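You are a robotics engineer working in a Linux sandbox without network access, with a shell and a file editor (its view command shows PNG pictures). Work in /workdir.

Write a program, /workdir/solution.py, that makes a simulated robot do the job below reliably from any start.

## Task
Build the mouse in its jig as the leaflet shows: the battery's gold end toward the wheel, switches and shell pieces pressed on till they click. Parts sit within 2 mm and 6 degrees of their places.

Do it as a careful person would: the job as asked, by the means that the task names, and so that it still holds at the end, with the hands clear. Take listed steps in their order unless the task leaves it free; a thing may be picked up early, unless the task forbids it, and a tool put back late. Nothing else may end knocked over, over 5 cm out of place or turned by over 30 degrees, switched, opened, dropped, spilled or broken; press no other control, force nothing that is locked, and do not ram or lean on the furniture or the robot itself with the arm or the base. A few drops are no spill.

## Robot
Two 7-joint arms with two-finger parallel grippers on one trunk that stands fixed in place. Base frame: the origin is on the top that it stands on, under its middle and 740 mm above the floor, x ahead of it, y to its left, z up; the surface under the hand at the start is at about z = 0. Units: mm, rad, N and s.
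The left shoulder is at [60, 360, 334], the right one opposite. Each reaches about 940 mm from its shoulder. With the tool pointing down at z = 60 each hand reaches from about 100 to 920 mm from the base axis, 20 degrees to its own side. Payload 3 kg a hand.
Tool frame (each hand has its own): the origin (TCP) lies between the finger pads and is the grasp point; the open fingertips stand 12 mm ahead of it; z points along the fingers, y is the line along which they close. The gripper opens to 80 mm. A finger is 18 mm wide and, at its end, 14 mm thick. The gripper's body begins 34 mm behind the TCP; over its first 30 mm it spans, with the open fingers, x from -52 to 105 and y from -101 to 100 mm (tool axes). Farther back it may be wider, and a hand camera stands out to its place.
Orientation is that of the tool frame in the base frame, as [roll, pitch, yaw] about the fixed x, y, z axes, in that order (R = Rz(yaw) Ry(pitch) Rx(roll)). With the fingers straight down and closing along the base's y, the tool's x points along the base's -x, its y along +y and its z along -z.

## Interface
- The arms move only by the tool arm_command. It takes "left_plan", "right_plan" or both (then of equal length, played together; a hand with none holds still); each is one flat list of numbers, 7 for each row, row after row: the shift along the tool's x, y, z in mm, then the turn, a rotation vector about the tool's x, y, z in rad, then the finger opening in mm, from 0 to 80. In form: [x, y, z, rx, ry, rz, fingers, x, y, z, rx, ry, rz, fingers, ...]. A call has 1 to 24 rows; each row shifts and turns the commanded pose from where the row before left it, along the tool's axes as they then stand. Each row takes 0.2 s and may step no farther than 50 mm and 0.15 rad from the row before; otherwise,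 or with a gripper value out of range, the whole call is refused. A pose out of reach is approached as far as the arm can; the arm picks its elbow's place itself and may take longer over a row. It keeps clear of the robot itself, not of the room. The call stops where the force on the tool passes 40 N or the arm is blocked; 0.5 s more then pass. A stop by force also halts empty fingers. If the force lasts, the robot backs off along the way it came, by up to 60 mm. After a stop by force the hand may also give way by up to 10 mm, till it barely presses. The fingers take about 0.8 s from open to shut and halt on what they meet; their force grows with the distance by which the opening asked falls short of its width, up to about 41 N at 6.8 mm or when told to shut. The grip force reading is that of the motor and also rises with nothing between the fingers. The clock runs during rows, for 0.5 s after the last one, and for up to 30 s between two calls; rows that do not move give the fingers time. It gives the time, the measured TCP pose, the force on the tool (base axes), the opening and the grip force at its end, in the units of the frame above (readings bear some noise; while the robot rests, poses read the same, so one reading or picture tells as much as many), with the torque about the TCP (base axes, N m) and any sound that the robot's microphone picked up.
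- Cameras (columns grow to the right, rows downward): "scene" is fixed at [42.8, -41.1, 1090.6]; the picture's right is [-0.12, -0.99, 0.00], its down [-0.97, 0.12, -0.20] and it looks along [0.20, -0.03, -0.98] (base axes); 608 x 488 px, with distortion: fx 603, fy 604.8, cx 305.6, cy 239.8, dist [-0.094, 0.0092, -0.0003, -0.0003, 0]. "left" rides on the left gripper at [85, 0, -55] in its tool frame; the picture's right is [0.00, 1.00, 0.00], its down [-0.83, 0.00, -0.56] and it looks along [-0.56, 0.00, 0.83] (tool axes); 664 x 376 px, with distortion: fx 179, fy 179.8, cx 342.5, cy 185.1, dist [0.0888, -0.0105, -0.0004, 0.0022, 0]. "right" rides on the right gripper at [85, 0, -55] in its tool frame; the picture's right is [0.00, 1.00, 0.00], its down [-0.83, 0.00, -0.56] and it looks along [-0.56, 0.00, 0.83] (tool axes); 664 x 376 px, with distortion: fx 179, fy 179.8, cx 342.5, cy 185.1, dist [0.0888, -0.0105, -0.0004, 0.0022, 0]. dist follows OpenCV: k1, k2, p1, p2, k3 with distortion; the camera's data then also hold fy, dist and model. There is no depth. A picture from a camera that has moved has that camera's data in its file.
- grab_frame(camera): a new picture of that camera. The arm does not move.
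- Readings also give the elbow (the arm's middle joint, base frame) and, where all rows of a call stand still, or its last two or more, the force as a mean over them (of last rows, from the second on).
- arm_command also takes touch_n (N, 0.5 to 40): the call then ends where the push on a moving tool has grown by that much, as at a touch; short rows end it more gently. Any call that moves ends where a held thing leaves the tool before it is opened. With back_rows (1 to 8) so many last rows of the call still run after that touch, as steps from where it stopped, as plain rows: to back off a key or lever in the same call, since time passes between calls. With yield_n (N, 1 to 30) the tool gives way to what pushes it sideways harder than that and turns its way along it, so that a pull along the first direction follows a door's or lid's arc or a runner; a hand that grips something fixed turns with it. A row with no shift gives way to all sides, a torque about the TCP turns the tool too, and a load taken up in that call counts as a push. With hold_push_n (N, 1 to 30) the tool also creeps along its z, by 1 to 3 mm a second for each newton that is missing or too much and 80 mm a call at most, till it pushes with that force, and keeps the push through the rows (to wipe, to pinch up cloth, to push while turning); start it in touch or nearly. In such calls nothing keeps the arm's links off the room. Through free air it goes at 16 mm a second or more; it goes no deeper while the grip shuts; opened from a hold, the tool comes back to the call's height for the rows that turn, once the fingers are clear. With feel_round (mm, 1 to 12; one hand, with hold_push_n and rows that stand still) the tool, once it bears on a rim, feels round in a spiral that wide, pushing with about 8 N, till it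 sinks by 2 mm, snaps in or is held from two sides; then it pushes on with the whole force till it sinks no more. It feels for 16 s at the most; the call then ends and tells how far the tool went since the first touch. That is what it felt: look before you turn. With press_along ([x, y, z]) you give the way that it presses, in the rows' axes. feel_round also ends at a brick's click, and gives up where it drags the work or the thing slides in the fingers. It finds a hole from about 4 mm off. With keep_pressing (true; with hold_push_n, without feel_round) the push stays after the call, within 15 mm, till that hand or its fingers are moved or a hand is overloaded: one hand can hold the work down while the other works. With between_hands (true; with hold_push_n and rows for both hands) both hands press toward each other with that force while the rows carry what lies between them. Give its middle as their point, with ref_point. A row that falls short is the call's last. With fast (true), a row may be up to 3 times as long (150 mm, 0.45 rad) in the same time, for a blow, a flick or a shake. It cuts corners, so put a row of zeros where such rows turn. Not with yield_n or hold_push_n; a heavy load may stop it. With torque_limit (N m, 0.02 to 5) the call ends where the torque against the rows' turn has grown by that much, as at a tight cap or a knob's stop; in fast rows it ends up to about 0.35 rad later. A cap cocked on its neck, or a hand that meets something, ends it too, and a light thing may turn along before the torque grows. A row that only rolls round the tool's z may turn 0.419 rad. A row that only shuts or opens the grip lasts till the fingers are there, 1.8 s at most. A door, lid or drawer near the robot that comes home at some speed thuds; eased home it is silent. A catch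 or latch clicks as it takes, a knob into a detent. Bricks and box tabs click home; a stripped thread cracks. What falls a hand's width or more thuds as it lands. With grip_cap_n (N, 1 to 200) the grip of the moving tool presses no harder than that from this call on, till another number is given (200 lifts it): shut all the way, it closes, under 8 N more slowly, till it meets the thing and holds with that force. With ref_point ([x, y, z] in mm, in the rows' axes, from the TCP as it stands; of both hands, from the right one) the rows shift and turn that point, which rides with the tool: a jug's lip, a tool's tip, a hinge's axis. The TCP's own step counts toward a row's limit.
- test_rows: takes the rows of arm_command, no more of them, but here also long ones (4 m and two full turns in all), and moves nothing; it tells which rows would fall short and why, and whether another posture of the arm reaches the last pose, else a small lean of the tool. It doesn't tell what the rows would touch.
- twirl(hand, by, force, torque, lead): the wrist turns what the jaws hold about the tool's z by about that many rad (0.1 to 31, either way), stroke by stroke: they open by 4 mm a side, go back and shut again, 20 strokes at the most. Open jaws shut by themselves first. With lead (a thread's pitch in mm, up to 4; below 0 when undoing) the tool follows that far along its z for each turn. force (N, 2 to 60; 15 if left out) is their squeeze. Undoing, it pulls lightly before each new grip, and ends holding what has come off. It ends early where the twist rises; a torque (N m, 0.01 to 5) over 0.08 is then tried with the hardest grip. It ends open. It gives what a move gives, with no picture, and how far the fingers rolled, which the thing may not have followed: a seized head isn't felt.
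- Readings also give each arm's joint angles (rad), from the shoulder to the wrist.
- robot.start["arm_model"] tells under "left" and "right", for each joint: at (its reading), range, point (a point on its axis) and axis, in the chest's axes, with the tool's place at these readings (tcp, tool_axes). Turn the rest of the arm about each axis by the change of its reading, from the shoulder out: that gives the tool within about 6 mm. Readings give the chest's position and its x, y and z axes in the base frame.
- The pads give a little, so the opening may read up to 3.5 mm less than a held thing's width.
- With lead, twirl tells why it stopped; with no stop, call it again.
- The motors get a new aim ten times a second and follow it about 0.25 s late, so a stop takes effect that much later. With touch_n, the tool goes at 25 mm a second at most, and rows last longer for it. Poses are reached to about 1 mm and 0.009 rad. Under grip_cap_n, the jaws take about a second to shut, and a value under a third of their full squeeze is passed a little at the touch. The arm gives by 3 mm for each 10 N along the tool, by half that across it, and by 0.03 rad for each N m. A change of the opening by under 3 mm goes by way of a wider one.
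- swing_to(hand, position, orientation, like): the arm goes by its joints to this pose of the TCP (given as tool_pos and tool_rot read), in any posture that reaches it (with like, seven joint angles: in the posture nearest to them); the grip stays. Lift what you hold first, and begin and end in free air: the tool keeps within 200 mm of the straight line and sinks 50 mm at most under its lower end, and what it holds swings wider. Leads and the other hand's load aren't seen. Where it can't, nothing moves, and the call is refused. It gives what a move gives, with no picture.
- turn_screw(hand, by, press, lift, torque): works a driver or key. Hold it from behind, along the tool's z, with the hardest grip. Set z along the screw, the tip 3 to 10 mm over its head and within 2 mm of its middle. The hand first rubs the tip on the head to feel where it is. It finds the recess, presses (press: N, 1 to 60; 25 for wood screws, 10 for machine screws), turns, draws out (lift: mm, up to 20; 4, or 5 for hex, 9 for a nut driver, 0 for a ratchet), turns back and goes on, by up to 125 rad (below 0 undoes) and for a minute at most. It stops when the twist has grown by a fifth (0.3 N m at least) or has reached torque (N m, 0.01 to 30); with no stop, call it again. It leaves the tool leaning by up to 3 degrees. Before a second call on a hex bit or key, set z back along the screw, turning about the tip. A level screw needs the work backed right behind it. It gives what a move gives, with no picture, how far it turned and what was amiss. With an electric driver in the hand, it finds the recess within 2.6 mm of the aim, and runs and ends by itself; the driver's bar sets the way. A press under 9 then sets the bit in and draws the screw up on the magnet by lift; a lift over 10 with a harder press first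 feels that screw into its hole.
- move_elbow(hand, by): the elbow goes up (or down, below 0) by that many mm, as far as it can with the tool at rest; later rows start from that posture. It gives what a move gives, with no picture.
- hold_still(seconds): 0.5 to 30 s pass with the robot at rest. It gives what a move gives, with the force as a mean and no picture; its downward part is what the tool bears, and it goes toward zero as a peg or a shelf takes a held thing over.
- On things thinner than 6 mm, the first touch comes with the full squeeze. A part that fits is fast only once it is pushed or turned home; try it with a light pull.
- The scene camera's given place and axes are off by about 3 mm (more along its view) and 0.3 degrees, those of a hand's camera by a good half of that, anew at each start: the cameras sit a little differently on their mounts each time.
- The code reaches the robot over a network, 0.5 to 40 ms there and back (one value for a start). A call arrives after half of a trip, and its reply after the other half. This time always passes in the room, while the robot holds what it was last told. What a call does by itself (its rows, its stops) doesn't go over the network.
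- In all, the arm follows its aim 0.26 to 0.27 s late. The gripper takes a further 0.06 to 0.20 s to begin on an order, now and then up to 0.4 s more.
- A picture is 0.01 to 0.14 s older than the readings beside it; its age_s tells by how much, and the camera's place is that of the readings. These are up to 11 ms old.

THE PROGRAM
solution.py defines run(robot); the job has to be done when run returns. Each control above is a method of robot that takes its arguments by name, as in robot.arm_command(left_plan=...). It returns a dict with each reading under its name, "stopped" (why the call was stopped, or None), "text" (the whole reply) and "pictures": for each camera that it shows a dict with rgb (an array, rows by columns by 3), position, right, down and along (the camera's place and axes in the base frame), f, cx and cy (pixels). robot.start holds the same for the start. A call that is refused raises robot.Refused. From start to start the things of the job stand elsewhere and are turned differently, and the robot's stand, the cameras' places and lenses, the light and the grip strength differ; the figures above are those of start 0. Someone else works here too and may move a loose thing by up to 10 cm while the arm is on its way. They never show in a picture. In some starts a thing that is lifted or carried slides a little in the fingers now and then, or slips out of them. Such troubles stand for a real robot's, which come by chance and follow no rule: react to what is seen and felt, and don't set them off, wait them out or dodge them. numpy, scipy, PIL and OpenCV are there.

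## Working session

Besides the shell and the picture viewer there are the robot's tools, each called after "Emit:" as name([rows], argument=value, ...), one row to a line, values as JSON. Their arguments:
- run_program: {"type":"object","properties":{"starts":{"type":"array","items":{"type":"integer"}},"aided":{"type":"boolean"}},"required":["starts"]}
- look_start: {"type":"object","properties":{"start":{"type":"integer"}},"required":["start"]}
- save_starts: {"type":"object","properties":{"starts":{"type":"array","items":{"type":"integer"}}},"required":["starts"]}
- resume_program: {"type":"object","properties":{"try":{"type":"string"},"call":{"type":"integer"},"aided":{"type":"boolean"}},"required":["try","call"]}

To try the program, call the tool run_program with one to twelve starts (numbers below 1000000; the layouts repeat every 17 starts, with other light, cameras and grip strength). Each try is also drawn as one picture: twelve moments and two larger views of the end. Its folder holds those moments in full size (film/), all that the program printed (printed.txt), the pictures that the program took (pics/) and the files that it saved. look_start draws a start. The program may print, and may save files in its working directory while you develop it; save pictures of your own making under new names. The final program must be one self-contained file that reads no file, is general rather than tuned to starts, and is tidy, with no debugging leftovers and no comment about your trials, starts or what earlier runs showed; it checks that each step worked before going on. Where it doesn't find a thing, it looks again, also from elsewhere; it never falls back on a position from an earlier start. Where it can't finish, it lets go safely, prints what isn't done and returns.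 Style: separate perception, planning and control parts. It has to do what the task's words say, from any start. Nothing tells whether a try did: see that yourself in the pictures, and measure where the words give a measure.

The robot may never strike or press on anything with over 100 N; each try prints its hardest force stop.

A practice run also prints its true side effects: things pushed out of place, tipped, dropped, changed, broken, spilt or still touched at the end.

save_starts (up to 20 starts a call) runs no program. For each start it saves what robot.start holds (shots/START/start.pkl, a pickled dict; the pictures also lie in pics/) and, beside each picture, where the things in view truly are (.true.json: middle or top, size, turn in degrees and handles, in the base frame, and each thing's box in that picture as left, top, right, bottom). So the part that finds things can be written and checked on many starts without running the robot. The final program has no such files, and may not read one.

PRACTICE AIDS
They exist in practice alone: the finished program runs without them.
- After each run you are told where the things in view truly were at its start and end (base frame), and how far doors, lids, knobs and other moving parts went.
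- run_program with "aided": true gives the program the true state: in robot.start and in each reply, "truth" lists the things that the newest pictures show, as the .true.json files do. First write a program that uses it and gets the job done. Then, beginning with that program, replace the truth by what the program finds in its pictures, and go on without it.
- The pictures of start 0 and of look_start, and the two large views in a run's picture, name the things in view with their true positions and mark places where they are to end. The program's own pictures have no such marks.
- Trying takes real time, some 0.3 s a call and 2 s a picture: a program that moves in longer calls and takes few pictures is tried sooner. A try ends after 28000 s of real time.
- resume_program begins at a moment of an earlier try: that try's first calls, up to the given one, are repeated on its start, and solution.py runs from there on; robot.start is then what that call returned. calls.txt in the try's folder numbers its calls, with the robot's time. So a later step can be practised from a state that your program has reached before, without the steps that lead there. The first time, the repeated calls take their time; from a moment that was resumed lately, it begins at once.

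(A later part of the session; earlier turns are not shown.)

```bash
cd /workdir && cat src/00_head.py src/10_mesh.py src/15_parts.py src/17_hand.py
```

```text
"""Builds the wireless mouse in its jig with a two-armed robot."""

import contextlib
import functools
import itertools
from dataclasses import dataclass, field, replace

import cv2
import numpy as np
from scipy import ndimage
from scipy.optimize import least_squares
from scipy.spatial import ConvexHull, cKDTree
from scipy.spatial.transform import Rotation


# =============================================================================
# GEOMETRY (millimetres and radians; a pose is a 4 x 4 matrix)
# =============================================================================

X, Y, Z = np.eye(3)
DOWN = np.diag([-1.0, 1.0, -1.0])


def unit(v):
    v = np.asarray(v, float)
    return v / np.maximum(np.linalg.norm(v, axis=-1, keepdims=True), 1e-12)


def turn(vector):
    return Rotation.from_rotvec(vector).as_matrix()


def turn_vector(matrix):
    return Rotation.from_matrix(matrix).as_rotvec()


def pose(rotation=None, position=(0, 0, 0)):
    result = np.eye(4)
    if rotation is not None:
        result[:3, :3] = rotation
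    result[:3, 3] = position
    return result


def inverse(p):
    return pose(p[:3, :3].T, -p[:3, :3].T @ p[:3, 3])


def apply(p, points):
    return np.asarray(points, float) @ p[:3, :3].T + p[:3, 3]


def apply_each(poses, points):
    return points @ poses[:, :3, :3].transpose(0, 2, 1) + poses[:, None, :3, 3]


def shifted(p, shift):
    return pose(p[:3, :3], p[:3, 3] + shift)


def turned_about(p, vector, point):
    rotation = turn(vector)
    return pose(rotation, point - rotation @ point) @ p


def difference(a, b):
    """The shift and the turn that lead from pose b to pose a, in the common axes."""
    return a[:3, 3] - b[:3, 3], turn_vector(a[:3, :3] @ b[:3, :3].T)


def halfway(a, b):
    shift, twist = difference(a, b)
    return pose(turn(twist / 2) @ b[:3, :3], b[:3, 3] + shift / 2)


def separation(a, b):
    return tuple(float(np.linalg.norm(d)) for d in difference(a, b))


def tool_axes(along, closing):
    along = unit(along)
    closing = unit(closing - along * np.dot(closing, along))
    return np.column_stack([np.cross(closing, along), closing, along])


def box_distance(points, low, high):
    """Signed distance to a box whose edges follow the axes."""
    d = np.maximum(np.asarray(low) - points, points - np.asarray(high))
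    return np.linalg.norm(np.maximum(d, 0), axis=-1) + np.minimum(d.max(axis=-1), 0)


def segment_distance(points, a, b):
    a, b = np.asarray(a, float), np.asarray(b, float)
    share = np.clip((points - a) @ (b - a) / np.dot(b - a, b - a), 0, 1)
    return np.linalg.norm(points - a - share[..., None] * (b - a), axis=-1)
def loft(rings, colour, hollow=False):
    """A solid through a series of closed outlines: (vertices, triangles, colour)."""
    rings = np.array(rings, float)
    count, size = rings.shape[:2]
    index = np.arange(count * size).reshape(count, size)
    lower, upper = (index, np.roll(index, -1, 0)) if hollow else (index[:-1], index[1:])
    quads = [np.stack([lower, np.roll(lower, -1, 1), np.roll(upper, -1, 1), upper], -1).reshape(-1, 4)]
    if not hollow:
        i = np.arange(size // 2 - 1)
        cap = np.stack([i, i + 1, size - 2 - i, size - 1 - i], -1)
        quads += [cap[:, ::-1], cap + index[-1, 0]]
    quads, vertices = np.concatenate(quads), rings.reshape(-1, 3)
    triangles = np.r_[quads[:, :3], quads[:, [0, 2, 3]]]
    if np.linalg.det(vertices[triangles]).sum() < 0:
        triangles = triangles[:, ::-1]
    return vertices, triangles, colour


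def rectangle(x, y, width, length):
    return np.array([(-1, -1), (1, -1), (1, 1), (-1, 1)]) * (width / 2, length / 2) + (x, y)


def circle(x, y, radius, sides=20):
    angles = np.arange(sides) * 2 * np.pi / sides
    return np.c_[x + radius * np.cos(angles), y + radius * np.sin(angles)]


def prism(outline, low, high, colour, axis=2):
    return loft([np.insert(np.array(outline, float), axis, level, 1) for level in (low, high)], colour)


def tube(outer, inner, low, high, colour):
    walls = (outer, low), (outer, high), (inner, high), (inner, low)
    return loft([np.insert(outline, 2, level, 1) for outline, level in walls], colour, hollow=True)


def socket(x, y, width, length, wall, low, high, colour):
    return tube(rectangle(x, y, width + 2 * wall, length + 2 * wall), rectangle(x, y, width, length), low, high, colour)


class Shape:
    """A rigid thing made of solids, with what is needed to draw it and to keep clear of it."""

    def __init__(self, solids):
        starts = np.cumsum([0] + [len(vertices) for vertices, _, _ in solids])
        self.vertices = np.concatenate([vertices for vertices, _, _ in solids])
        self.triangles = np.concatenate([solid[1] + start for solid, start in zip(solids, starts)])
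        self.colours = np.concatenate([np.full(len(triangles), colour) for _, triangles, colour in solids])
        a, b, c = self.vertices[self.triangles.T]
        self.areas = np.linalg.norm(np.cross(b - a, c - a), axis=1) / 2
        self.normals = unit(np.cross(b - a, c - a))
        self.levels = (self.normals * a).sum(1)
        self.centre = (self.vertices.min(0) + self.vertices.max(0)) / 2
        self.radius = np.linalg.norm(self.vertices - self.centre, axis=1).max()

    def edges(self):
        """The ends of each edge, the two triangles that meet there, and whether it is sharp."""
        ends = np.sort(self.triangles[:, [[0, 1], [1, 2], [2, 0]]].reshape(-1, 2), 1)
        order = np.lexsort(ends.T)
        faces = (order // 3).reshape(-1, 2)
        bend = (self.normals[faces[:, 0]] * self.normals[faces[:, 1]]).sum(1)
        bent = bend < 1 - 1e-7
        return ends[order[::2]][bent], faces[bent], bend[bent] < 0.8

    def skin(self):
        """Points all over the surface, about a millimetre apart."""
        points = []
        for corners in self.vertices[self.triangles]:
            steps = int(np.linalg.norm(corners - np.roll(corners, 1, 0), axis=1).max()) + 1
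            i, j = np.tril_indices(steps + 1)
            points.append(np.c_[steps - i, i - j, j] @ corners / steps)
        points = np.concatenate([self.vertices] + points)
        return points[np.unique(np.round(points), axis=0, return_index=True)[1]]

    def rests(self):
        """The directions that point up when the thing lies still on a table."""
        corners = self.vertices[self.triangles]
        volumes = np.linalg.det(corners)
        faces = ConvexHull(self.vertices - volumes @ corners.sum(1) / (4 * volumes.sum())).equations
        ups = -faces[np.argsort(-faces[:, 3].round(3), kind="stable"), :3]
        return [up for i, up in enumerate(ups) if (ups[:i] @ up < 0.93).all()]
# =============================================================================
# MODELS: the parts, the work board and the hand
# (mouse frame: origin on the board under the base's middle, y toward the nose, z up)
# =============================================================================

DARK, GREY, STEEL, GREEN, RED, ORANGE, TEAL, BLUE, GOLD, CREAM, CLEAR, BROWN = range(12)
RIM = 8.0
FLOOR = 2.6
DECK = 9.0
PLATE = 1.7
SOCKET_TOP = 13.9


def block(x, y, width, length, low, high, colour):
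    return prism(rectangle(x, y, width, length), low, high, colour)


def squircle(angles, power):
    c, s = np.cos(angles), np.sin(angles)
    radius = (np.abs(c) ** power + np.abs(s) ** power) ** (-1 / power)
    return radius * c, radius * s


def shell(start, size, powers, slope, squareness, cut=None):
    """Rings round a piece of the mouse's dome, from y = start to its tip; with `cut`, only beyond that x."""
    skins = []
    for width, length, height in (size, size - np.sign(size) * (1.7, 2.1, 2.1)):
        way = np.linspace(0, 1, 12)[:, None] ** 1.2 * np.arccos(((cut or 1.5) * 1.01 / width) ** (powers[1] / 2))
        share, half = np.sin(way) ** (2 / powers[0]), width * np.cos(way) ** (2 / powers[1])
        rise = height * (1 - share ** powers[2]) ** (1 / powers[3]) * (1 + slope * share)
        power = squareness[0] + (squareness[1] - squareness[0]) * share
        arc = np.arctan2((1 - (cut / half) ** power) ** (1 / power), cut / half) if cut else np.pi
        x, z = squircle(np.linspace(0, 1, 9 if cut else 17) * arc, power)
        skins.append(np.dstack([half * x, np.broadcast_to(start + length * share, x.shape), RIM + rise * z]))
    return np.concatenate([skins[0], skins[1][:, ::-1]], 1)


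def shell_post(x, y, length, top, colour):
    inner, outer = x - np.sign(x) * 1.9, x + np.sign(x) * 1.9
    return prism([(inner, 2.7), (outer, 2.7), (outer, top - 4.5), (inner, top)], y - length / 2, y + length / 2, colour, 1)


def wheel_forks(x, y, low, colour):
    solids = []
    for side in (-5.6, 5.6):
        solids.append(block(x + side, y, 3.1, 10, max(low, 0), low + 13, colour))
        for end in (-1, 1):
            prong = np.array([(1.7, 13), (5, 13), (5, 17.3), (2.9, 17.3)]) * (end, 1) + (y, low)
            solids.append(prism(prong, x + side - 1.55, x + side + 1.55, colour, 0))
    return solids


PIN_RADIUS = 3.9
PINS = np.insert([(0, 60.8), (0, -60.8), (31.6, 31.05), (-31.6, 31.05), (28.05, -36.3), (-28.05, -36.3)], 2, 5.4, 1)


def base_shape():
    angles = np.arange(56) * 2 * np.pi / 56
    x, y = squircle(angles, np.where(angles < np.pi, 3.24, 1.87))
    outer, inner = (np.c_[(28 - wall) * x, (np.where(y > 0, 57.6, 54.6) - wall) * y - 1.6] for wall in (0, 2))
    solids = [prism(inner, 0, FLOOR, DARK), tube(outer, inner, 0, RIM, DARK),
              socket(0, 10.8, 19.5, 13.4, 0.9, FLOOR, 4.5, DARK), socket(0, -24.1, 15.6, 51.4, 1.1, FLOOR, 8.1, DARK),
              socket(0, 49.4, 5.5, 3.5, 1.3, FLOOR, 11.9, DARK),
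              block(0, -9.5, 6.8, 1.5, FLOOR, 2.7, STEEL), block(0, -9.5, 1.5, 6.8, FLOOR, 2.7, STEEL),
              block(0, -41.6, 4.8, 1.6, FLOOR, 2.7, STEEL),
              block(0, 1.9, 8.2, 1.1, FLOOR, 13, STEEL), block(0, -49.9, 6.1, 1.1, FLOOR, 13, STEEL)]
    for side in (-1, 1):
        solids += [socket(side * 19.5, 14.5, 4.6, 10.6, 1.5, FLOOR, SOCKET_TOP, DARK),
                   socket(side * 19, -5, 4.6, 6.6, 1.5, FLOOR, SOCKET_TOP, DARK),
                   tube(circle(side * 17, -24, 7.2), circle(side * 17, -24, 6), FLOOR, 7.1, DARK),
                   prism(circle(side * 18, 27.6, 2.9, 12), FLOOR, DECK, DARK),
                   prism(circle(side * 18, 27.6, 1.4, 12), DECK, 12.9, DARK),
                   prism(circle(side * 11, 41.9, 2.3, 12), FLOOR, DECK, DARK),
                   block(side * 12, 12, 1.4, 9.8, FLOOR, DECK, DARK)]
    return Shape(solids)


def board_shape():
    wing = np.array([(22, 23.1), (22, 34.7), (17.1, 46)])
    solids = [prism(np.r_[wing, wing[::-1] * (-1, 1)], 0, PLATE, GREEN),
              tube(rectangle(0, 14.3, 26, 17.6), rectangle(0, 11.4, 13.1, 6.1), 0, PLATE, GREEN),
              socket(0, 18, 6.6, 2.6, 1.3, PLATE, 10.1, DARK)]
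    for side in (-1, 1):
        solids += [socket(side * 12.1, 37, 6.8, 13.6, 1.2, PLATE, 4.1, DARK),
                   block(side * 10.5, 11.6, 4.8, 7.1, PLATE, 2.1, DARK),
                   prism(circle(side * 18, 27.6, 1.8, 12), -0.05, PLATE + 0.05, DARK)]
    return Shape(solids + wheel_forks(0, 34, PLATE, STEEL))


def button_shape(side):
    rings = shell(4.95, np.array([27.85, 51.4, 31.1]), (3.04, 3.11, 2.65, 2.61), -0.1, (3.0, 1.65), cut=5.2)
    return Shape([loft(rings * (side, 1, 1), CREAM), shell_post(side * 19.5, 14.5, 10, 31, CREAM)])


def cover_shape():
    rings = shell(4.5, np.array([27.8, -60.6, 31.5]), (2.7, 2.13, 2.17, 2.6), 0.135, (3.17, 2.76))
    return Shape([loft(rings, TEAL)] + [shell_post(x, -5, 6, 32, TEAL) for x in (-19, 19)])


def nose_shape():
    share = np.linspace(0, 1, 7)
    bow = 55.5 + 0.4 * share - 2.7 * share ** 4
    outer, inner = np.c_[bow - 5.8 * share ** 2, RIM + 19.1 * share], np.c_[bow - 2 - 3.9 * share ** 2, RIM + 17.2 * share]
    return Shape([prism(np.r_[outer, inner[::-1]], -4.7, 4.7, DARK, 0), block(0, 49.4, 4.9, 2.9, 2.8, 21.5, DARK)])


def spins(axis, count):
    return [pose(turn(axis * 2 * np.pi * i / count)) for i in range(count)]


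@dataclass(eq=False)
class Kind:
    """A kind of part. Its clarity is the share of its edges that usually shows in a picture.

    A hold is a point between the pads, the span between them, and a cost.
    """
    name: str
    clarity: float
    shape: Shape
    holds: list
    symmetries: list = field(default_factory=lambda: [np.eye(4)])
    round_about: np.ndarray = None
    mirrors: float = 0.1
    rests: list = field(default_factory=list)

    def colours(self):
        """The colours that make up a good share of the surface."""
        areas = np.bincount(self.shape.colours, self.shape.areas)
        return np.flatnonzero(areas > (0.35 if self.round_about is not None else 0.99) * areas.max())


def button_kind(name, side):
    holds = [((19.5, 14.5, 9), 10 * Y, 0), ((16, 22, 22.5), (21.9, 0, -28.9), 0.5), ((16, 30.5, 13), (-21, 51, 0), 0),
             ((17, 30.5, 13), (-13, 53, 0), 0.2)]
    mirror = np.array([side, 1, 1])
    return Kind(name, 0.62, button_shape(side), [(point * mirror, span * mirror, cost) for point, span, cost in holds],
                rests=[unit((-0.94, -0.14, -0.305) * mirror)])


BASE = Kind("base", 0.3, base_shape(), [])
LENS = Kind("lens", 0.45, Shape([block(0, 0, 18, 12, 0, 3.8, CLEAR), block(0, 0, 12, 4.8, 3.8, 15, CLEAR)]),
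            [((0, 0, 14), 5 * Y, 0), ((0, 0, 14.6), 12 * X, 0.6), ((0, 0, 2), 12 * Y, 0.5), ((0, 0, 2), 18 * X, 0.5)],
            spins(Z, 2))
CIRCUIT = Kind("circuit board", 0.4, board_shape(),
               [((0, 34, 12), 14 * X, 0), ((0, 34, 14), 10 * Y, 0.4), ((0, 29, 1), 44 * X, 0.5), ((0, 13, 1), 26 * X, 0.6),
                ((0, 26, 1), 40 * Y, 0.5)])
SWITCH = Kind("switch", 0.55, Shape([block(0, 0, 5.9, 12.7, 0, 8.7, RED), block(0, 0, 2.7, 2, 8.7, 9.5, CREAM)]),
              [((0, 0, 6.6), 13 * Y, 0), ((0, 0, 6.6), 6 * X, 0), ((0, 0, 2), 13 * Y, 0.2), ((0, 4, 4.4), 6 * X, 0.3)],
              spins(Z, 2))
WHEEL = Kind("wheel", 0.4, Shape([prism(circle(0, 0, 11.6, 28), -3.5, 3.5, DARK, 0), prism(circle(0, 0, 8.7), -3.6, 3.6, GREY, 0),
                             prism(circle(0, 0, 1.4, 12), -7, 7, GREY, 0)]),
             [((0, 0, 7.5), 7 * X, 0), ((0, 0, 0), 23 * Y, 0.5)], [a @ b for a in spins(X, 12) for b in spins(Z, 2)], X, 0.45)
BATTERY = Kind("battery", 0.62, Shape([prism(circle(0, 0, 7), -24.2, 9.7, BLUE, 1), prism(circle(0, 0, 7), 9.7, 24.3, GOLD, 1),
                                 prism(circle(0, 0, 2.4, 12), 24.3, 25.8, STEEL, 1)]),
               [((0, 0, 0), 14 * X, 0), ((0, -13, 0), 14 * X, 0.4), ((0, 13, 0), 14 * X, 0.4)], spins(Y, 24), Y)
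WEIGHT = Kind("weight", 0.4, Shape([prism(circle(0, 0, 5.45), -6.9, 6.9, STEEL)]),
              [((0, 0, 5.4), 11 * X, 0), ((0, 0, 0), 11 * X, 0)], [a @ b for a in spins(Z, 12) for b in spins(X, 2)], Z, 0.7)
KEY = Kind("speed key", 0.62, Shape([block(0, 0, 5.8, 2.1, 0, 25, ORANGE),
                               prism([(3, 24.3), (3, 26.4), (-13, 27.9), (-13, 25.8)], -4.5, 4.5, ORANGE, 0)]),
           [((0, 0, 5), 2 * Y, 0), ((0, 0, 12), 2 * Y, 0), ((0, 0, 5), 6 * X, 0.3), ((0, -5, 26.1), 9 * X, 0),
            ((0, -5, 26.1), (0, 16, -1.5), 0.4)])
NOSE = Kind("nose strip", 0.4, nose_shape(), [((0, 54.1, 10), 9 * X, 0.1), ((0, 53, 17), 9 * X, 0), ((0, 50, 23), 9 * X, 0.1)],
            mirrors=0.35)
LEFT_BUTTON, RIGHT_BUTTON = button_kind("left button", -1), button_kind("right button", 1)
COVER = Kind("palm cover", 0.57, cover_shape(), [((0, -4, 13), 56 * X, 0), ((-19, -5, 6), 6 * Y, 0.3), ((19, -5, 6), 6 * Y, 0.3)])
STEMMED = KEY, NOSE, LEFT_BUTTON, RIGHT_BUTTON, COVER
KINDS = LENS, CIRCUIT, SWITCH, WHEEL, BATTERY, WEIGHT, KEY, NOSE, LEFT_BUTTON, RIGHT_BUTTON, COVER


@dataclass(eq=False)
class Step:
    """A part's place in the mouse.

    Its foot meets the seat's rim `lead` above the place and is safely in below `gate`; from `drop` it may be let go.
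    `doubt` is how far to feel for the seat across and along the mouse.
    """
    kind: Kind
    place: tuple
    foot: tuple
    lead: float
    gate: float
    drop: float = 0.0
    clicks: bool = False
    doubt: tuple = (2, 2)


STEPS = [Step(LENS, (0, 11.2, FLOOR), (0, 0, 0), 2, 1.1, 0.5),
         Step(CIRCUIT, (0, 0, DECK), (0, 22, 0), 8.5, 2.5),
         Step(SWITCH, (-12.1, 37, DECK + PLATE), (0, 0, 0), 2.4, 1, clicks=True),
         Step(SWITCH, (12.1, 37, DECK + PLATE), (0, 0, 0), 2.4, 1, clicks=True),
         Step(WHEEL, (0, 34, DECK + 15.6), (0, 0, -6), 14, 8, doubt=(2.5, 0.5)),
         Step(BATTERY, (0, -25.1, FLOOR + 7), (0, 0, 0), 10.6, 4, 3, doubt=(0.3, 2)),
         Step(WEIGHT, (-17, -24, FLOOR + 6.6), (0, 0, -6.9), 4.8, 3.3, 2.6),
         Step(WEIGHT, (17, -24, FLOOR + 6.6), (0, 0, -6.9), 4.8, 3.3, 2.6),
         Step(KEY, (0, 18, DECK + PLATE), (0, 0, 0), 8.4, 5.5, clicks=True),
         Step(NOSE, (0, 0, 0), (0, 49.4, 2.8), 9.1, 6.5, clicks=True),
         Step(LEFT_BUTTON, (0, 0, 0), (-19.5, 14.5, 2.7), 11.3, 9, 6, clicks=True),
         Step(RIGHT_BUTTON, (0, 0, 0), (19.5, 14.5, 2.7), 11.3, 9, 6, clicks=True),
         Step(COVER, (0, 0, 0), (0, -5, 2.7), 11.3, 9, clicks=True)]

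BOARD_LOW, BOARD_HIGH = np.array([-400, -110, -12]), np.array([400, 210, 0])
BOARD_RIM = Shape([block(x, y, 20, 2, -12, -0.5, BROWN) for x in range(-390, 400, 20) for y in (-109, 209)]
                  + [block(x, y, 2, 20, -12, -0.5, BROWN) for x in (-399, 399) for y in range(-100, 210, 20)])
LEAFLET_FOOT = pose(turn(Z * np.pi / 2), (0, 226, -12))
LEAFLET_TOP = 268.0
WHEEL_STAND = pose(None, (-85, 5, 14.1))
HOLDERS = Shape([block(x, y, width, length, 0, height, GREY) for xs, ys, width, length, height in (
    ((-110, 110), (75,), 7, 13, 11.1), ((-117.2, 117.2), (80.3,), 4, 4, 5.4), ((-106.4, 106.4), (112.1,), 4, 4, 5.4),
    ((-244, -206), (40,), 7, 9, 11.1), ((-241.1, -208.9), (-1.9,), 4, 4, 5.4), ((-161, -139), (5,), 6, 44, 8.1),
    ((-185, -140), (-60,), 12.1, 19, 2.7), ((78.6, 97.3), (-53, -17), 3.2, 5.8, 7), ((150,), (5,), 8, 6, 11.1),
    ((150,), (10.7,), 4, 4, 5.4), ((210,), (5,), 9, 5, 6.7)) for x in xs for y in ys]
    + wheel_forks(-85, 5, -0.3, GREY) + [prism(circle(x, y, 3.75), 0, 5.9, GREY) for x, y, _ in PINS])
TIP = 12.0
CAMERA_MOUNT = pose(tool_axes((-0.5608, 0, 0.828), -X), (85, 0, -55))
FINGER_BOXES = np.array([((-9, 0, -6), (9, 14, TIP)), ((-10, 8, -14), (10, 20, -6)), ((-10.5, 11, -37), (10.5, 26, -14))])
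BODY_BOXES = np.array([((-22, -103, -70), (22, 103, -35)), ((-32, -103, -104), (32, 103, -70)),
                       ((-52, -22, -78), (-20, 22, -37)), ((-20, -90, -158), (20, 90, -100)),
                       ((-45, -20, -230), (45, 20, -100)), ((-36, -40, -230), (36, 40, -100)),
                       ((20, -14, -90), (100, 14, -66)), ((73, -17, -75), (100, 17, -47)), ((85, -17, -88), (114, 17, -56))], float)
CAMERA_BOXES = 3


def hand_boxes(opening):
    fingers = FINGER_BOXES + Y * opening / 2
    return np.sort(np.concatenate([fingers, fingers * (1, -1, 1), BODY_BOXES]), 1)


def hand_shape(opening):
    return Shape([block(*(low + high)[:2] / 2, *(high - low)[:2], low[2], high[2], GREY)
                  for low, high in hand_boxes(opening)[:-CAMERA_BOXES]])


def box_marks(boxes, spacing):
    """Points over the faces of the boxes, at most this far apart."""
    marks = []
    for low, high in boxes:
        points = np.array(list(itertools.product(*map(np.linspace, low, high, np.ceil((high - low) / spacing).astype(int) + 1))))
        marks.append(points[box_distance(points, low, high) > -1e-6])
    marks = np.concatenate(marks)
    return marks[np.all([box_distance(marks, *box) > -1 for box in boxes], 0)]


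FINGER_MARKS = box_marks(hand_boxes(0.01)[:2 * len(FINGER_BOXES):len(FINGER_BOXES)], (18, 14, 2))
BODY_MARKS = box_marks(BODY_BOXES, (300, 70, 300))
BODY_SKIN = box_marks(BODY_BOXES, 10)
```

```bash
cd /workdir && cat src/42_grasp.py src/44_plan.py
```

```text
@dataclass
class Grasps:
    """Tool poses in a part's frame, with the part's width between the pads and a cost for each."""
    poses: np.ndarray
    widths: np.ndarray
    costs: np.ndarray

    def __getitem__(self, chosen):
        return Grasps(self.poses[chosen], self.widths[chosen], self.costs[chosen])


@functools.cache
def grasps_of(kind):
    found = []
    for point, span, cost in kind.holds:
        axes = tool_axes(np.cross(span, np.cross(span, Z)), span)
        local = apply(inverse(pose(axes, point)), kind.shape.skin)
        reach = np.linalg.norm(span) / 2 + 1.5
        core = local[(np.hypot(local[:, 0], local[:, 2]) < max(2 + reach / 6, np.hypot(local[:, 0], local[:, 2]).min() + 1)) & (np.abs(local[:, 1]) < reach), 1]
        width, middle = np.ptp(core), (core.min() + core.max()) / 2
        local[:, 1] -= middle
        for angle, depth, aside in itertools.product(np.arange(24) * np.pi / 12, (0, 4, 8, 9.6), (0, -5.5, 5.5)):
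            offset = pose(turn(Y * angle)) @ pose(None, (-aside, 0, -depth))
            x, y, z = apply(inverse(offset), local).T
            beyond = np.abs(y) - width / 2
            if ((np.abs(x) < 9.7) & (z < TIP + 1.4) & (beyond > 0.9) & (beyond < 19)).any() or z.min() < -30:
                continue
            on_pad = (np.abs(x) < 8.5) & (z < TIP) & (z > -5) & (np.abs(beyond) < 0.8)
            patches = [np.c_[x, z][on_pad & (side * y > 0)] for side in (-1, 1)]
            if min(map(len, patches)) == 0:
                continue
            spread = max(np.sqrt(patch.var(0).sum()) for patch in patches)
            bite = min(TIP - patch[:, 1].min() for patch in patches)
            price = cost + 1.5 / (1 + spread) + 1.5 * np.exp(-bite / 2.5) + 0.04 * abs(aside)
            found += [(pose(axes, point + axes[:, 1] * middle) @ offset @ flip, width, price) for flip in spins(Z, 2)]
    return Grasps(*map(np.array, zip(*found)))


def makeshift_grasps(find, tools):
    """Centres the fingers on whatever lies between them at these poses: the poses that would hold it, widths and costs."""
    points, found = np.float32(apply(find.pose, thinned(find.kind.shape.skin, max(1, find.kind.shape.radius / 18)))).T, []
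    for batch in np.array_split(tools, 1 + len(tools) // 200):
        back = np.float32(np.linalg.inv(batch))
        x, y, z = (back[:, :3, :3] @ points + back[:, :3, 3:]).transpose(1, 0, 2)

        def span(values, chosen):
            return np.where(chosen, values, 999).min(1), np.where(chosen, values, -999).max(1)

        inset = np.where(z > -6, np.minimum(9 - np.abs(x), TIP - z), -9)
        (low, high), inner, outer = (span(y, inset > margin) for margin in (0, 2, -1.5))
        width, sides = high - low, [(inset > 0) & (np.abs(y - side[:, None]) < 0.7) for side in (low, high)]
        apart = [np.maximum(np.maximum(a[0] - b[1], b[0] - a[1]), 0) for a, b in ([span(v, side) for side in sides] for v in (x, z))]
        skew, wedge = np.hypot(*apart) / np.maximum(width + 4, 1), (np.ptp(outer, axis=0) - width) / 3
        bite = inset.max(1)
        costs = 3 * skew + 3 * wedge + 3 * np.exp(-np.maximum(bite, 0) / 2.5)
        batch = batch.copy()
        batch[:, :3, 3] += batch[:, :3, 1] * (low + high)[:, None] / 2
        fine = (inner[1] - inner[0] > 1.6) & (width < 68) & (skew < 0.5) & (wedge < 0.5)
        found.append((batch[fine], width[fine], costs[fine]))
    return Grasps(*map(np.concatenate, zip(*found)))


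def thinned(points, spacing):
    return points[np.unique(np.round(points / spacing), axis=0, return_index=True)[1]]


def gaps_to_boxes(x, y, z, boxes):
    """For each row of points, the least distance to any of the boxes, down to -1 inside them."""
    least = np.inf
    for middle, half in zip(np.float32(boxes.mean(1)), np.float32(np.ptp(boxes, axis=1) / 2 - 1)):
        squares = sum(np.square(np.maximum(np.abs(v - m) - h, 0)) for v, m, h in zip((x, y, z), middle, half))
        least = np.minimum(least, squares.min(1, initial=1e6))
    return np.sqrt(least) - 1


def gaps_to_points(tools, openings, points, fingers):
    """For each tool pose, how far its fingers, or else its body, stay from the points."""
    gaps, points = [np.zeros(0)], np.float32(points).T
    for first in range(0, len(tools), 32):
        batch = np.float32(np.linalg.inv(tools[first:first + 32]))
        x, y, z = (batch[:, :3, :3] @ points + batch[:, :3, 3:]).transpose(1, 0, 2)
        if fingers:
            y = np.abs(y) - np.float32(openings[first:first + 32, None] / 2)
        gaps.append(gaps_to_boxes(x, y, z, FINGER_BOXES if fingers else BODY_BOXES))
    return np.concatenate(gaps)


def gaps_between_hands(relative, opening, other_opening):
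    """For each pose of the other tool in this tool's frame, the gap between the hands' fingers and between the rest."""
    theirs = relative[:, :3, :3].transpose(0, 2, 1)
    mine = np.broadcast_to(np.eye(3), theirs.shape)
    axes = np.concatenate([mine, theirs, unit(np.cross(mine[:, :, None], theirs[:, None]).reshape(-1, 9, 3) + 1e-6)], 1)
    local = axes @ relative[:, :3, :3]
    a, b = hand_boxes(opening), hand_boxes(other_opening)
    middles = np.float32(axes @ a.mean(1).T)[..., None], np.float32(local @ b.mean(1).T + axes @ relative[:, :3, 3:])[:, :, None]
    halves = np.float32(np.abs(axes) @ np.ptp(a, axis=1).T)[..., None], np.float32(np.abs(local) @ np.ptp(b, axis=1).T)[:, :, None]
    gaps = (np.abs(middles[0] - middles[1]) - halves[0] / 2 - halves[1] / 2).max(1)
    count = 2 * len(FINGER_BOXES)
    return gaps[:, :count, :count].min((1, 2)), np.minimum(gaps[:, count:].min((1, 2)), gaps[:, :, count:].min((1, 2)))


def crowding(finger_gaps, body_gaps):
    """The cost of passing near things; infinite where there is no room."""
    cost = 2 * np.exp(-np.maximum(finger_gaps, 0) / 0.8) + 2 * np.exp(-np.maximum(body_gaps, 0) / 4)
    return np.where((finger_gaps > 0.4) & (body_gaps > 2), cost, np.inf)


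class Bench:
    """What is known to stand on the table."""

    def __init__(self, room):
        self.room = room
        self.jig = self.base = None
        self.loose = []
        self.fitted = {}
        self.phantoms = []

    def set_jig(self, jig):
        self.jig = self.base = jig
        self.room.leaflet_foot = jig @ LEAFLET_FOOT

    def goal(self, step, height=0.0):
        """The pose of a part at its place, or above it. What stands on the circuit board follows that board."""
        frame = self.base
        if step.place[2] > DECK + PLATE - 0.1 and STEPS[1] in self.fitted:
            board = self.fitted[STEPS[1]].pose
            frame = pose(tool_axes(Z, board[:3, 1]), (*board[:2, 3], frame[2, 3]))
        return frame @ pose(None, step.place + height * Z)

    def things(self, without=()):
        parts = [(find.kind.shape, find.pose) for find in [*self.loose, *self.fitted.values()] if find not in without]
        return [(BASE.shape, self.base), (HOLDERS, self.jig)] + parts

    def scenery(self, without=()):
        return self.things(without) + [(BOARD_RIM, self.jig)]

    def mouse(self):
        """The base with the parts in it, as one rigid thing."""
        members = [(BASE.shape, self.base)] + [(find.kind.shape, find.pose) for find in self.fitted.values()]
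        solids = [(apply(inverse(self.base) @ at, shape.vertices), shape.triangles, shape.colours) for shape, at in members]
        return Kind("mouse", BASE.clarity, Shape(solids), [])

    def move_base(self, base):
        for find in self.fitted.values():
            find.pose = base @ inverse(self.base) @ find.pose
        self.base = base

    def unfitted(self):
        return [step for step in STEPS if step not in self.fitted]

    def missing(self):
        """The kinds of which fewer have been found than are still needed."""
        return [kind for kind in KINDS
                if sum(step.kind is kind for step in self.unfitted()) > sum(find.kind is kind for find in self.loose)]

    def hiding(self, targets, directions, without=()):
        """For each direction, the share of the targets that known things hide from there."""
        rays = targets[:, None, None] + directions[:, None] * np.arange(4, 70, 2)[:, None]
        skins = cKDTree(np.concatenate([apply(at, shape.skin) for shape, at in self.things(without)]))
        return ((skins.query(rays, distance_upper_bound=1.3)[0] < 1.3) | (self.ground_gap(rays) < 0)).any(2).mean(0)

    def is_possible(self, find):
        """Whether a part could be there: not inside another one, nor where the fingers have found nothing."""
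        skins = cKDTree(np.concatenate([apply(at, shape.skin) for shape, at in self.things([find])]))
        touching = skins.query(apply(find.pose, find.kind.shape.skin), distance_upper_bound=1)[0] < 0.8
        return touching.mean() < 0.3 and not any(
            other.kind is find.kind and np.linalg.norm(other.centre - find.centre) < 5 for other in self.phantoms)

    def level(self, points):
        """The height of the board or the table under the points."""
        local = apply(inverse(self.jig), points)[..., :2]
        return self.jig[2, 3] + np.where(box_distance(local, BOARD_LOW[:2], BOARD_HIGH[:2]) < 0, 0, BOARD_LOW[2])

    def free_spot(self):
        """A place on the board, handy for both arms and far from everything."""
        spots = apply(self.jig, lattice(10, 190, 70, 0) + (0, 70, 0))
        taken = cKDTree(np.concatenate([apply(at, shape.vertices) for shape, at in self.things()]))
        return spots[(np.minimum(taken.query(spots)[0], 60) - 0.1 * np.linalg.norm(spots - (340, 0, 0), axis=1)).argmax()]

    def ground_gap(self, points):
        local = apply(inverse(self.jig), points)
        return np.minimum.reduce([box_distance(local, BOARD_LOW, BOARD_HIGH), local[..., 2] - BOARD_LOW[2],
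                                  self.room.distance(points)])

    def way_is_clear(self, *tools):
        """Whether the hand's body passes the room and the ground along straight ways through these poses of one attitude."""
        tools = np.concatenate([np.linspace(a, b, 2 + int(separation(a, b)[0] / 12)) for a, b in zip(tools, tools[1:])])
        near = (self.room.distance(apply_each(tools, HAND_BALLS[:, :3])) - HAND_BALLS[:, 3]).min(1) < 35
        return bool(self.ground_gap(apply(tools[0], BODY_SKIN)).min() > 1.5
                    and all(self.room.distance(apply(tool, BODY_SKIN)).min() > 3 for tool in tools[near]))

    def finger_height(self, tools, openings):
        marks = FINGER_MARKS + np.sign(FINGER_MARKS) * Y * np.reshape(openings, (-1, 1, 1)) / 2
        return self.ground_gap(apply_each(tools, marks)).min(1)

    def crowding(self, tools, openings, without=(), slack=0.0):
        """The cost of having a hand at each of these poses, which lie near one another. Fingers may brush the ground."""
        openings = np.broadcast_to(openings, len(tools))
        gaps = np.full((2, len(tools)), -1.0)
        alive = np.flatnonzero(tools[:, 2, 2] < -0.3)
        gaps[0, alive] = self.finger_height(tools[alive], openings[alive]) + 1.0
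        alive = alive[gaps[0, alive] > 0]
        gaps[1, alive] = self.ground_gap(apply_each(tools[alive], BODY_MARKS)).min(1)
        alive = alive[gaps[1, alive] > 0]
        if len(alive):
            points = np.concatenate([apply(at, shape.skin) for shape, at in self.scenery(without)])
            points = points[(np.abs(points - tools[alive[0], :3, 3]) < 200).all(1)]
            distances = cKDTree(tools[alive, :3, 3]).query(points)[0]
            near = points[distances < openings.max() / 2 + 36]
            gaps[0, alive] = np.minimum(gaps[0, alive], gaps_to_points(tools[alive], openings[alive], near, True))
            alive = alive[gaps[0, alive] > -slack]
            far = thinned(points[distances < 160], 4)
            gaps[1, alive] = np.minimum(gaps[1, alive], gaps_to_points(tools[alive], None, far, False) - 2)
        return crowding(gaps[0] + slack, gaps[1])
CARRY_HEIGHT = 110.0
RELEASE = 4.0
STAND_OFF = 80.0
PASSING_COST = 2.0
DEAD_END = 12.0


@dataclass(eq=False)
class Approach:
    """How an arm comes to a tool pose: it swings to the start of `path`, then goes straight along it."""
    arm: object
    postures: np.ndarray
    path: list
    cost: float
    width: float = 0.0
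    opening: float = 0.0
    grasp: np.ndarray = None
    lift: np.ndarray = None
    makeshift: bool = False


def backed(tool, distance):
    return shifted(tool, -distance * tool[:3, 2])


def raised(tool, height=CARRY_HEIGHT):
    return shifted(tool, Z * max(height - tool[2, 3], 0))


def way_to_grasp(tool):
    """Comes down from the middle of the table, where there is most room."""
    return [shifted(raised(backed(tool, 35)), X * np.clip(300 - tool[0, 3], -20, 70)), backed(tool, 35), tool]


def levelled(tools):
    """The tool poses, each tipped by a few degrees about the fingertips so that these come evenly near the ground."""
    across, along = (np.arctan2(tools[:, 2, i], -tools[:, 2, 2]) for i in (1, 0))
    twists = np.outer(np.clip(across, -0.15, 0.15), X) - np.outer(along * (np.abs(along) < 0.14), Y)
    return tools @ np.array([turned_about(np.eye(4), twist, 0.8 * TIP * Z) for twist in twists])


def squared(kind, held):
    """A part's pose in the tool frame once the pads have turned it flat against themselves."""
    spans = unit([(held @ twin)[:3, :3] @ span for twin in kind.symmetries for _, span, _ in kind.holds])
    span = spans[np.abs(spans[:, 1]).argmax()]
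    return turned_about(held, np.cross(span * np.sign(span[1]), Y), 0.8 * TIP * Z) if abs(span[1]) > 0.98 else held


def way_to_seat(tool):
    return [raised(tool), shifted(tool, 30 * Z), tool]


def leaning(tools):
    return 2.5 * (1 + tools[..., 2, 2])


def cheapest(options):
    best = min(options, key=lambda option: option.cost, default=None)
    return best if best and np.isfinite(best.cost) else None


def least(costs, count):
    order = np.argsort(costs)[:count]
    return order[np.isfinite(costs[order])]


def camera_tools(target, distance, directions, prices):
    """Tool poses whose camera sees the target from the given directions, and their costs."""
    cameras = np.array([pose(tool_axes(-d, np.cross(d, Z)), target + distance * d) for d in directions])
    aims = np.array([pose(turn(X * up) @ turn(Y * aside)) for up, aside in ((-0.3, 0), (-0.3, 0.55), (-0.3, -0.55), (0.05, 0), (-0.5, 0))])
    tools = cameras[:, None, None] @ np.array(spins(Z, 12))[:, None] @ aims @ inverse(CAMERA_MOUNT)
    return tools.reshape(-1, 4, 4), (np.repeat(prices, 12)[:, None] + (0, 0.1, 0.1, 0.15, 0.3)).ravel()


class Hole:
    """Where a seat may lie round its expected place, given where the part has failed to go in."""

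    def __init__(self, axes, doubt):
        self.places = lattice(0.1, *doubt, 0) @ axes.T
        self.belief = (1 + np.square(self.places).sum(1) / 0.5) ** -2.5
        self.overlap = np.exp(-np.square(self.places[:, None] - self.places).sum(-1) / 0.2)

    def likeliest(self):
        return self.places[(self.overlap @ self.belief).argmax()]

    def missed(self, place):
        self.belief *= 1 - 0.9 * np.exp(-np.square(self.places - place)[:, :2].sum(1) / 0.15)


class Planner:
    """Chooses grasps, passes between the hands, and places to look from."""

    def __init__(self, bench, arms):
        self.bench, self.arms = bench, arms
        self.random = np.random.default_rng(1)
        self.seat_grasps = functools.cache(self.seat_grasps)

    @staticmethod
    def approaches(arm, paths, costs, others=None):
        if not len(paths):
            return []
        postures, strains = arm.reach.postures([path[::-1] for path in paths], others, arm.joints)
        return [Approach(arm, track[::-1], path, cost + strain)
                for track, path, cost, strain in zip(postures, paths, costs, strains)]

    def hand_clearance(self, tools):
        """How far the hand stays from the room and from a safe height over all loose parts."""
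        balls = apply_each(tools, HAND_BALLS[:, :3])
        return (np.minimum(self.bench.room.distance(balls), balls[..., 2] - LOOSE_TOP) - HAND_BALLS[:, 3]).min(1)

    def seat_grasps(self, step):
        """For each arm, the grasps with which it can set the part in its place."""
        grasps, twins = grasps_of(step.kind), np.array(step.kind.symmetries)
        tools = (self.bench.goal(step, step.drop) @ twins[:, None] @ grasps.poses).reshape(-1, 4, 4)
        number = np.tile(np.arange(len(grasps.costs)), len(twins))
        costs = self.bench.crowding(tools, grasps.widths[number] + RELEASE, self.bench.loose)
        costs += grasps.costs[number] + leaning(tools)
        chosen, result = least(costs, 160 if step.kind in STEMMED else 90), {}
        for arm in self.arms:
            best = np.full(len(grasps.costs), np.inf)
            options = self.approaches(arm, [way_to_seat(tool) for tool in tools[chosen]], costs[chosen])
            np.minimum.at(best, number[chosen], [option.cost for option in options])
            result[arm] = Grasps(grasps.poses, grasps.widths, best)
        return result

    def pick_options(self, grasps, without):
        """Of the grasps on a loose part (tool poses here), those with room: their numbers, openings and costs."""
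        narrow = self.bench.crowding(grasps.poses, grasps.widths + RELEASE, without) + 0.4
        free = np.flatnonzero(np.isfinite(narrow))
        grasps, narrow = grasps[free], narrow[free]
        wide = self.bench.crowding(grasps.poses, grasps.widths + 2 * RELEASE, without)
        return free, grasps.widths + RELEASE * (1 + (wide < narrow)), np.minimum(wide, narrow) + grasps.costs + 0.6 * leaning(grasps.poses)

    def picks(self, arm, find, grasps, openings, costs):
        """The best of the options that the arm can come to, as a list of one or none."""
        tools, costs = grasps.poses, costs + arm.reach.awkwardness(grasps.poses)
        order, best = least(costs, 600), []
        for chosen in np.split(order, range(40, len(order), 40)):
            if best and best[0].cost < costs[chosen[0]] + 0.8:
                break
            for distance in (5, 11, 20):
                chosen = chosen[np.isfinite(self.bench.crowding(tools[chosen] @ pose(None, -distance * Z), openings[chosen], [find]))]
            found = self.approaches(arm, [way_to_grasp(tool) for tool in tools[chosen]], costs[chosen])
            for approach, i in sorted(zip(found, chosen), key=lambda pair: pair[0].cost):
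                if approach.cost < (best[0].cost if best else np.inf) and self.bench.way_is_clear(*approach.path[::-1]):
                    approach.width, approach.opening, approach.lift = grasps.widths[i], openings[i], shifted(tools[i], 18 * Z)
                    if not self.bench.way_is_clear(tools[i], approach.lift, approach.path[0]):
                        approach.lift = approach.path[1]
                    best = [approach]
        return best

    def pick(self, find, step):
        """The best way to pick a part up so that it can be seated, at once or by the other hand."""
        grasps, twins, seats = grasps_of(find.kind), np.array(find.kind.symmetries), self.seat_grasps(step)
        tools = (find.pose @ twins[:, None] @ grasps.poses).reshape(-1, 4, 4)
        downward = np.flatnonzero(tools[:, 2, 2] < -0.5)
        number = downward % len(grasps.costs)
        options = Grasps(levelled(tools[downward]), grasps.widths[number], grasps.costs[number])
        free, openings, costs = self.pick_options(options, [find])
        options, number = options[free], number[free]
        found = [pick for arm in self.arms for pick in self.picks(arm, find, options, openings, costs + seats[arm].costs[number])]
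        if not found or cheapest(found).cost > 5:
            for arm in self.arms:
                onward = np.full(len(grasps.costs), DEAD_END)
                for i in list(dict.fromkeys(number[least(costs + arm.reach.awkwardness(options.poses), len(costs))]))[:260]:
                    onward[i] = self.takings(arm, grasps.poses[i], grasps.widths[i], step).costs.min(initial=DEAD_END)
                found += self.picks(arm, find, options, openings, costs + PASSING_COST + onward[number])
        return cheapest(found)

    def makeshift_pick(self, find):
        """Any way to get hold of a part that lies awkwardly, good enough to carry it to a free spot."""
        skin = apply(find.pose, find.kind.shape.skin)
        tools = np.tile(pose(None, (*find.centre[:2], skin[:, 2].max() + 8)), (12000, 1, 1))
        angles = self.random.uniform((-np.pi, -0.8, -0.45), (np.pi, 0.8, 0.45), (len(tools), 3))
        tools[:, :3, :3] = Rotation.from_euler("ZYX", angles).as_matrix() @ DOWN
        tools = tools[self.bench.ground_gap(apply_each(tools, BODY_MARKS)).min(1) > -0.5 * find.kind.shape.radius]
        if not len(tools):
            return None
        tools = self.random.choice(tools, 40000)
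        spots = self.random.uniform((-8, 0, 5), (8, 0, 11), (len(tools), 3))
        tools[:, :3, 3] = self.random.choice(skin, len(tools)) - np.einsum("nij,nj->ni", tools[:, :3, :3], spots)
        options = makeshift_grasps(find, tools[apply_each(tools, FINGER_MARKS)[..., 2].min(1) > skin[:, 2].min() - 1])
        free, openings, costs = self.pick_options(options, [])
        best = cheapest([pick for arm in self.arms for pick in self.picks(arm, find, options[free], openings, costs)])
        return best and replace(best, makeshift=True)

    def takings(self, giver, grasp, width, step):
        """The grasps with which the other hand can take a held part over and then seat it."""
        seats, twins = self.seat_grasps(step)[giver.other], np.array(step.kind.symmetries)
        seats = seats[least(seats.costs, max(8, 130 // len(twins)))]
        poses = (twins[:, None] @ seats.poses).reshape(-1, 4, 4)
        widths, costs = np.tile(seats.widths, len(twins)), np.tile(seats.costs, len(twins))
        for taken in np.unique(widths):
            fingers, rest = gaps_between_hands(inverse(grasp) @ poses[widths == taken], width + RELEASE, taken + 1.5 * RELEASE)
            costs[widths == taken] += crowding(fingers - 0.4, rest) + 3 * ramp(rest, 12, 4) + ramp(fingers, 2.5, 1)
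        return Grasps(poses, widths, costs)

    def seating(self, arm, step):
        """How the arm brings a part that it holds to where it may be let go."""
        goal = self.bench.goal(step, step.drop)
        tools = goal @ np.array(step.kind.symmetries) @ inverse(arm.held.pose)
        costs = self.bench.crowding(tools, arm.width + RELEASE + 1, slack=1.2) + leaning(tools)
        chosen = least(costs, 12)
        return cheapest(self.approaches(arm, [way_to_seat(tool) for tool in tools[chosen]], costs[chosen]))

    def pressing(self, step):
        """How to bring a shut hand's tips onto a part, right over its foot."""
        goal = self.bench.goal(step)
        skin, foot = apply(goal, step.kind.shape.skin), apply(goal, step.foot)
        tools, costs = [], []
        for spin, shift in itertools.product(spins(Z, 4), lattice(1.5, 15, 15, 0)):
            tool = pose((goal @ spin)[:3, :3] @ DOWN, foot + shift)
            local = apply(inverse(tool), skin)
            under = np.flatnonzero((np.abs(local[:, :2]) < (8, 14)).all(1))
            if len(under):
                first = skin[under[local[under, 2] < local[under, 2].min() + 0.4]]
                tools.append(tool @ pose(None, Z * (local[under, 2].min() - TIP)))
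                costs.append(0.3 * np.linalg.norm((first.mean(0) - foot)[:2]) + 0.03 * np.linalg.norm(shift))
        tools = np.array(tools)
        costs = costs + self.bench.crowding(tools, 0, slack=0.7)
        chosen = least(costs, 20)
        return cheapest([option for arm in self.arms for option in self.approaches(
            arm, [way_to_seat(tool) for tool in tools[chosen]], costs[chosen] + 0.001 * np.linalg.norm(foot - arm.pose[:3, 3]))])

    def laying(self, arm, step=None):
        """How to lay a held part on a free spot of the board: as it now hangs, or as suits the step best."""
        kind, spot, found = arm.held.kind, self.bench.free_spot(), []
        ups = [(arm.pose @ arm.held.pose)[2, :3], -arm.held.pose[2, :3]]
        rests = kind.rests + kind.shape.rests[:4] + [Z] * (kind not in STEMMED)
        for up in rests + ups if step else ups:
            parts = np.array([lying(kind, up, heading, spot) for heading in np.arange(24) * np.pi / 12])
            twins = (parts[:, None] @ np.array(kind.symmetries)).reshape(-1, 4, 4)
            tools = pose(None, Z) @ twins @ inverse(arm.held.pose)
            drops = np.maximum(-self.bench.finger_height(tools, arm.width + RELEASE), 0)
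            tools[:, 2, 3] += drops
            costs = self.bench.crowding(tools, arm.width + RELEASE, slack=0.7) + 0.5 * leaning(tools) + drops
            chosen = least(costs, 30)
            lay = cheapest(self.approaches(arm, [way_to_seat(tool) for tool in tools[chosen]], costs[chosen]))
            if lay and step:
                at_rest = not any(up is other for other in ups)
                pick = at_rest and self.pick(Find(kind, shifted(lay.path[-1], -Z) @ arm.held.pose), step)
                lay.cost += (pick.cost if pick else DEAD_END) + self.random.uniform(0, 1)
            found += [lay] if lay else []
        return cheapest(found) if step else next(iter(found), None)

    def rendezvous(self, holder, guest_tool):
        """Approaches that bring the holder's hand, and the other hand to a pose in its tool frame, together."""
        own = np.tile(np.eye(4), (4000, 1, 1))
        own[:, :3, :3] = Rotation.random(len(own), self.random).as_matrix()
        places = self.random.uniform((70, 20, 75), (130, 140, 160), (len(own), 3))
        places[::2, 0] *= -1
        own[:, :3, 3] = apply(self.bench.jig, places)
        tools, costs = {holder: own, holder.other: own @ guest_tool}, 0.006 * places[:, 2]
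        for arm, tool in tools.items():
            room = np.minimum(self.hand_clearance(tool), self.hand_clearance(tool @ pose(None, -STAND_OFF * Z)))
            easy = unit((0.25, -np.sign(arm.kin.shoulder[1]), -1))
            costs += np.where(room > 15, 1 - tool[:, :3, 2] @ easy, np.inf)
        chosen = least(costs, 40)
        pairs = zip(*(self.approaches(arm, [[backed(t, STAND_OFF), backed(t, 40), t] for t in tool[chosen]], costs[chosen] / 4)
                      for arm, tool in tools.items()))
        for hold, visit in sorted(pairs, key=lambda pair: pair[0].cost + pair[1].cost):
            if hold.cost + visit.cost < 4 and all(
                    a.arm.reach.clearance(a.postures, b.arm.kin.balls(b.postures[-1])[0], hand=False).min() > 0
                    for a, b in ((hold, visit), (visit, hold))):
                return hold, visit
        return None

    def meeting(self, giver, step):
        """Where the hands meet to pass a part on: the giver's approach and the taker's, or None."""
        takings = self.takings(giver, inverse(giver.held.pose), giver.width, step)
        for i in least(takings.costs, 6):
            pair = self.rendezvous(giver, giver.held.pose @ takings.poses[i])
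            if pair:
                take = pair[1]
                take.width, take.opening, take.grasp = takings.widths[i], takings.widths[i] + 1.5 * RELEASE, takings.poses[i]
                return pair
        return None

    def inspection(self, holder, cameras):
        """How to show a held part to the other hand from a side that the given cameras (tool frame) do not see it from.

        Gives the holder's approach and the viewer's, or None.
        """
        held, shape = holder.held, holder.held.kind.shape
        rays = apply(held.pose, thinned(shape.skin, shape.radius / 3))[:, None, None] + ASPECTS[:, None] * np.geomspace(2, 100, 14)[:, None]
        hidden = np.any([box_distance(rays, *box) < 0 for box in hand_boxes(holder.width + 1)], axis=(0, 3)).mean(0)
        breadth = np.abs(ASPECTS @ held.pose[:3, :3] @ shape.normals.T) @ shape.areas
        repeated = sum(ramp(np.abs(ASPECTS @ unit(camera - held.centre)), 0.4, 1) for camera in cameras)
        prices = 3 * hidden + 3 * repeated - 2 * breadth / breadth.max()
        tools, costs = camera_tools(held.centre, 78 + shape.radius, ASPECTS, prices)
        chosen = least(costs + np.square(tools[:, 2, 2] + 0.2), 600)
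        gaps = gaps_between_hands(tools[chosen], holder.width, holder.other.width)
        for i in chosen[np.minimum(*gaps) > 18][:40:5]:
            pair = self.rendezvous(holder, tools[i])
            if pair:
                return pair
        return None

    def viewpoint(self, target, distance, merit):
        """How to bring a camera to look at the target; `merit` gives a cost for each direction from the target."""
        directions = ASPECTS[ASPECTS[:, 2] > 0.25]
        tools, costs = map(np.concatenate, zip(*(camera_tools(target, distance + further, directions, merit(directions) + further / 70)
                                                 for further in (0, 35, 80))))
        costs = np.where(self.hand_clearance(tools) > 14, costs + 0.2 * leaning(tools), np.inf)
        costs += np.exp(-(self.bench.room.distance(apply_each(tools, HAND_BALLS[:, :3])) - HAND_BALLS[:, 3]).min(1) / 25)
        found = []
        for arm in self.arms:
            own = costs + 0.1 * np.linalg.norm(turn_vector(tools[:, :3, :3] @ arm.pose[:3, :3].T), axis=1)
            own += 0.001 * np.linalg.norm(target - arm.pose[:3, 3])
            chosen = least(own, 2500)
            for batch in (chosen[:16], chosen[16:200:4], chosen[200:900:10], chosen[900::20]):
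                if len(batch) and not (found and cheapest(found).cost < own[batch[0]] + 0.5):
                    options = self.approaches(arm, [[tool] for tool in tools[batch]], own[batch])
                    found += [option for option in options if np.isfinite(option.cost)]
        return cheapest(found)
```

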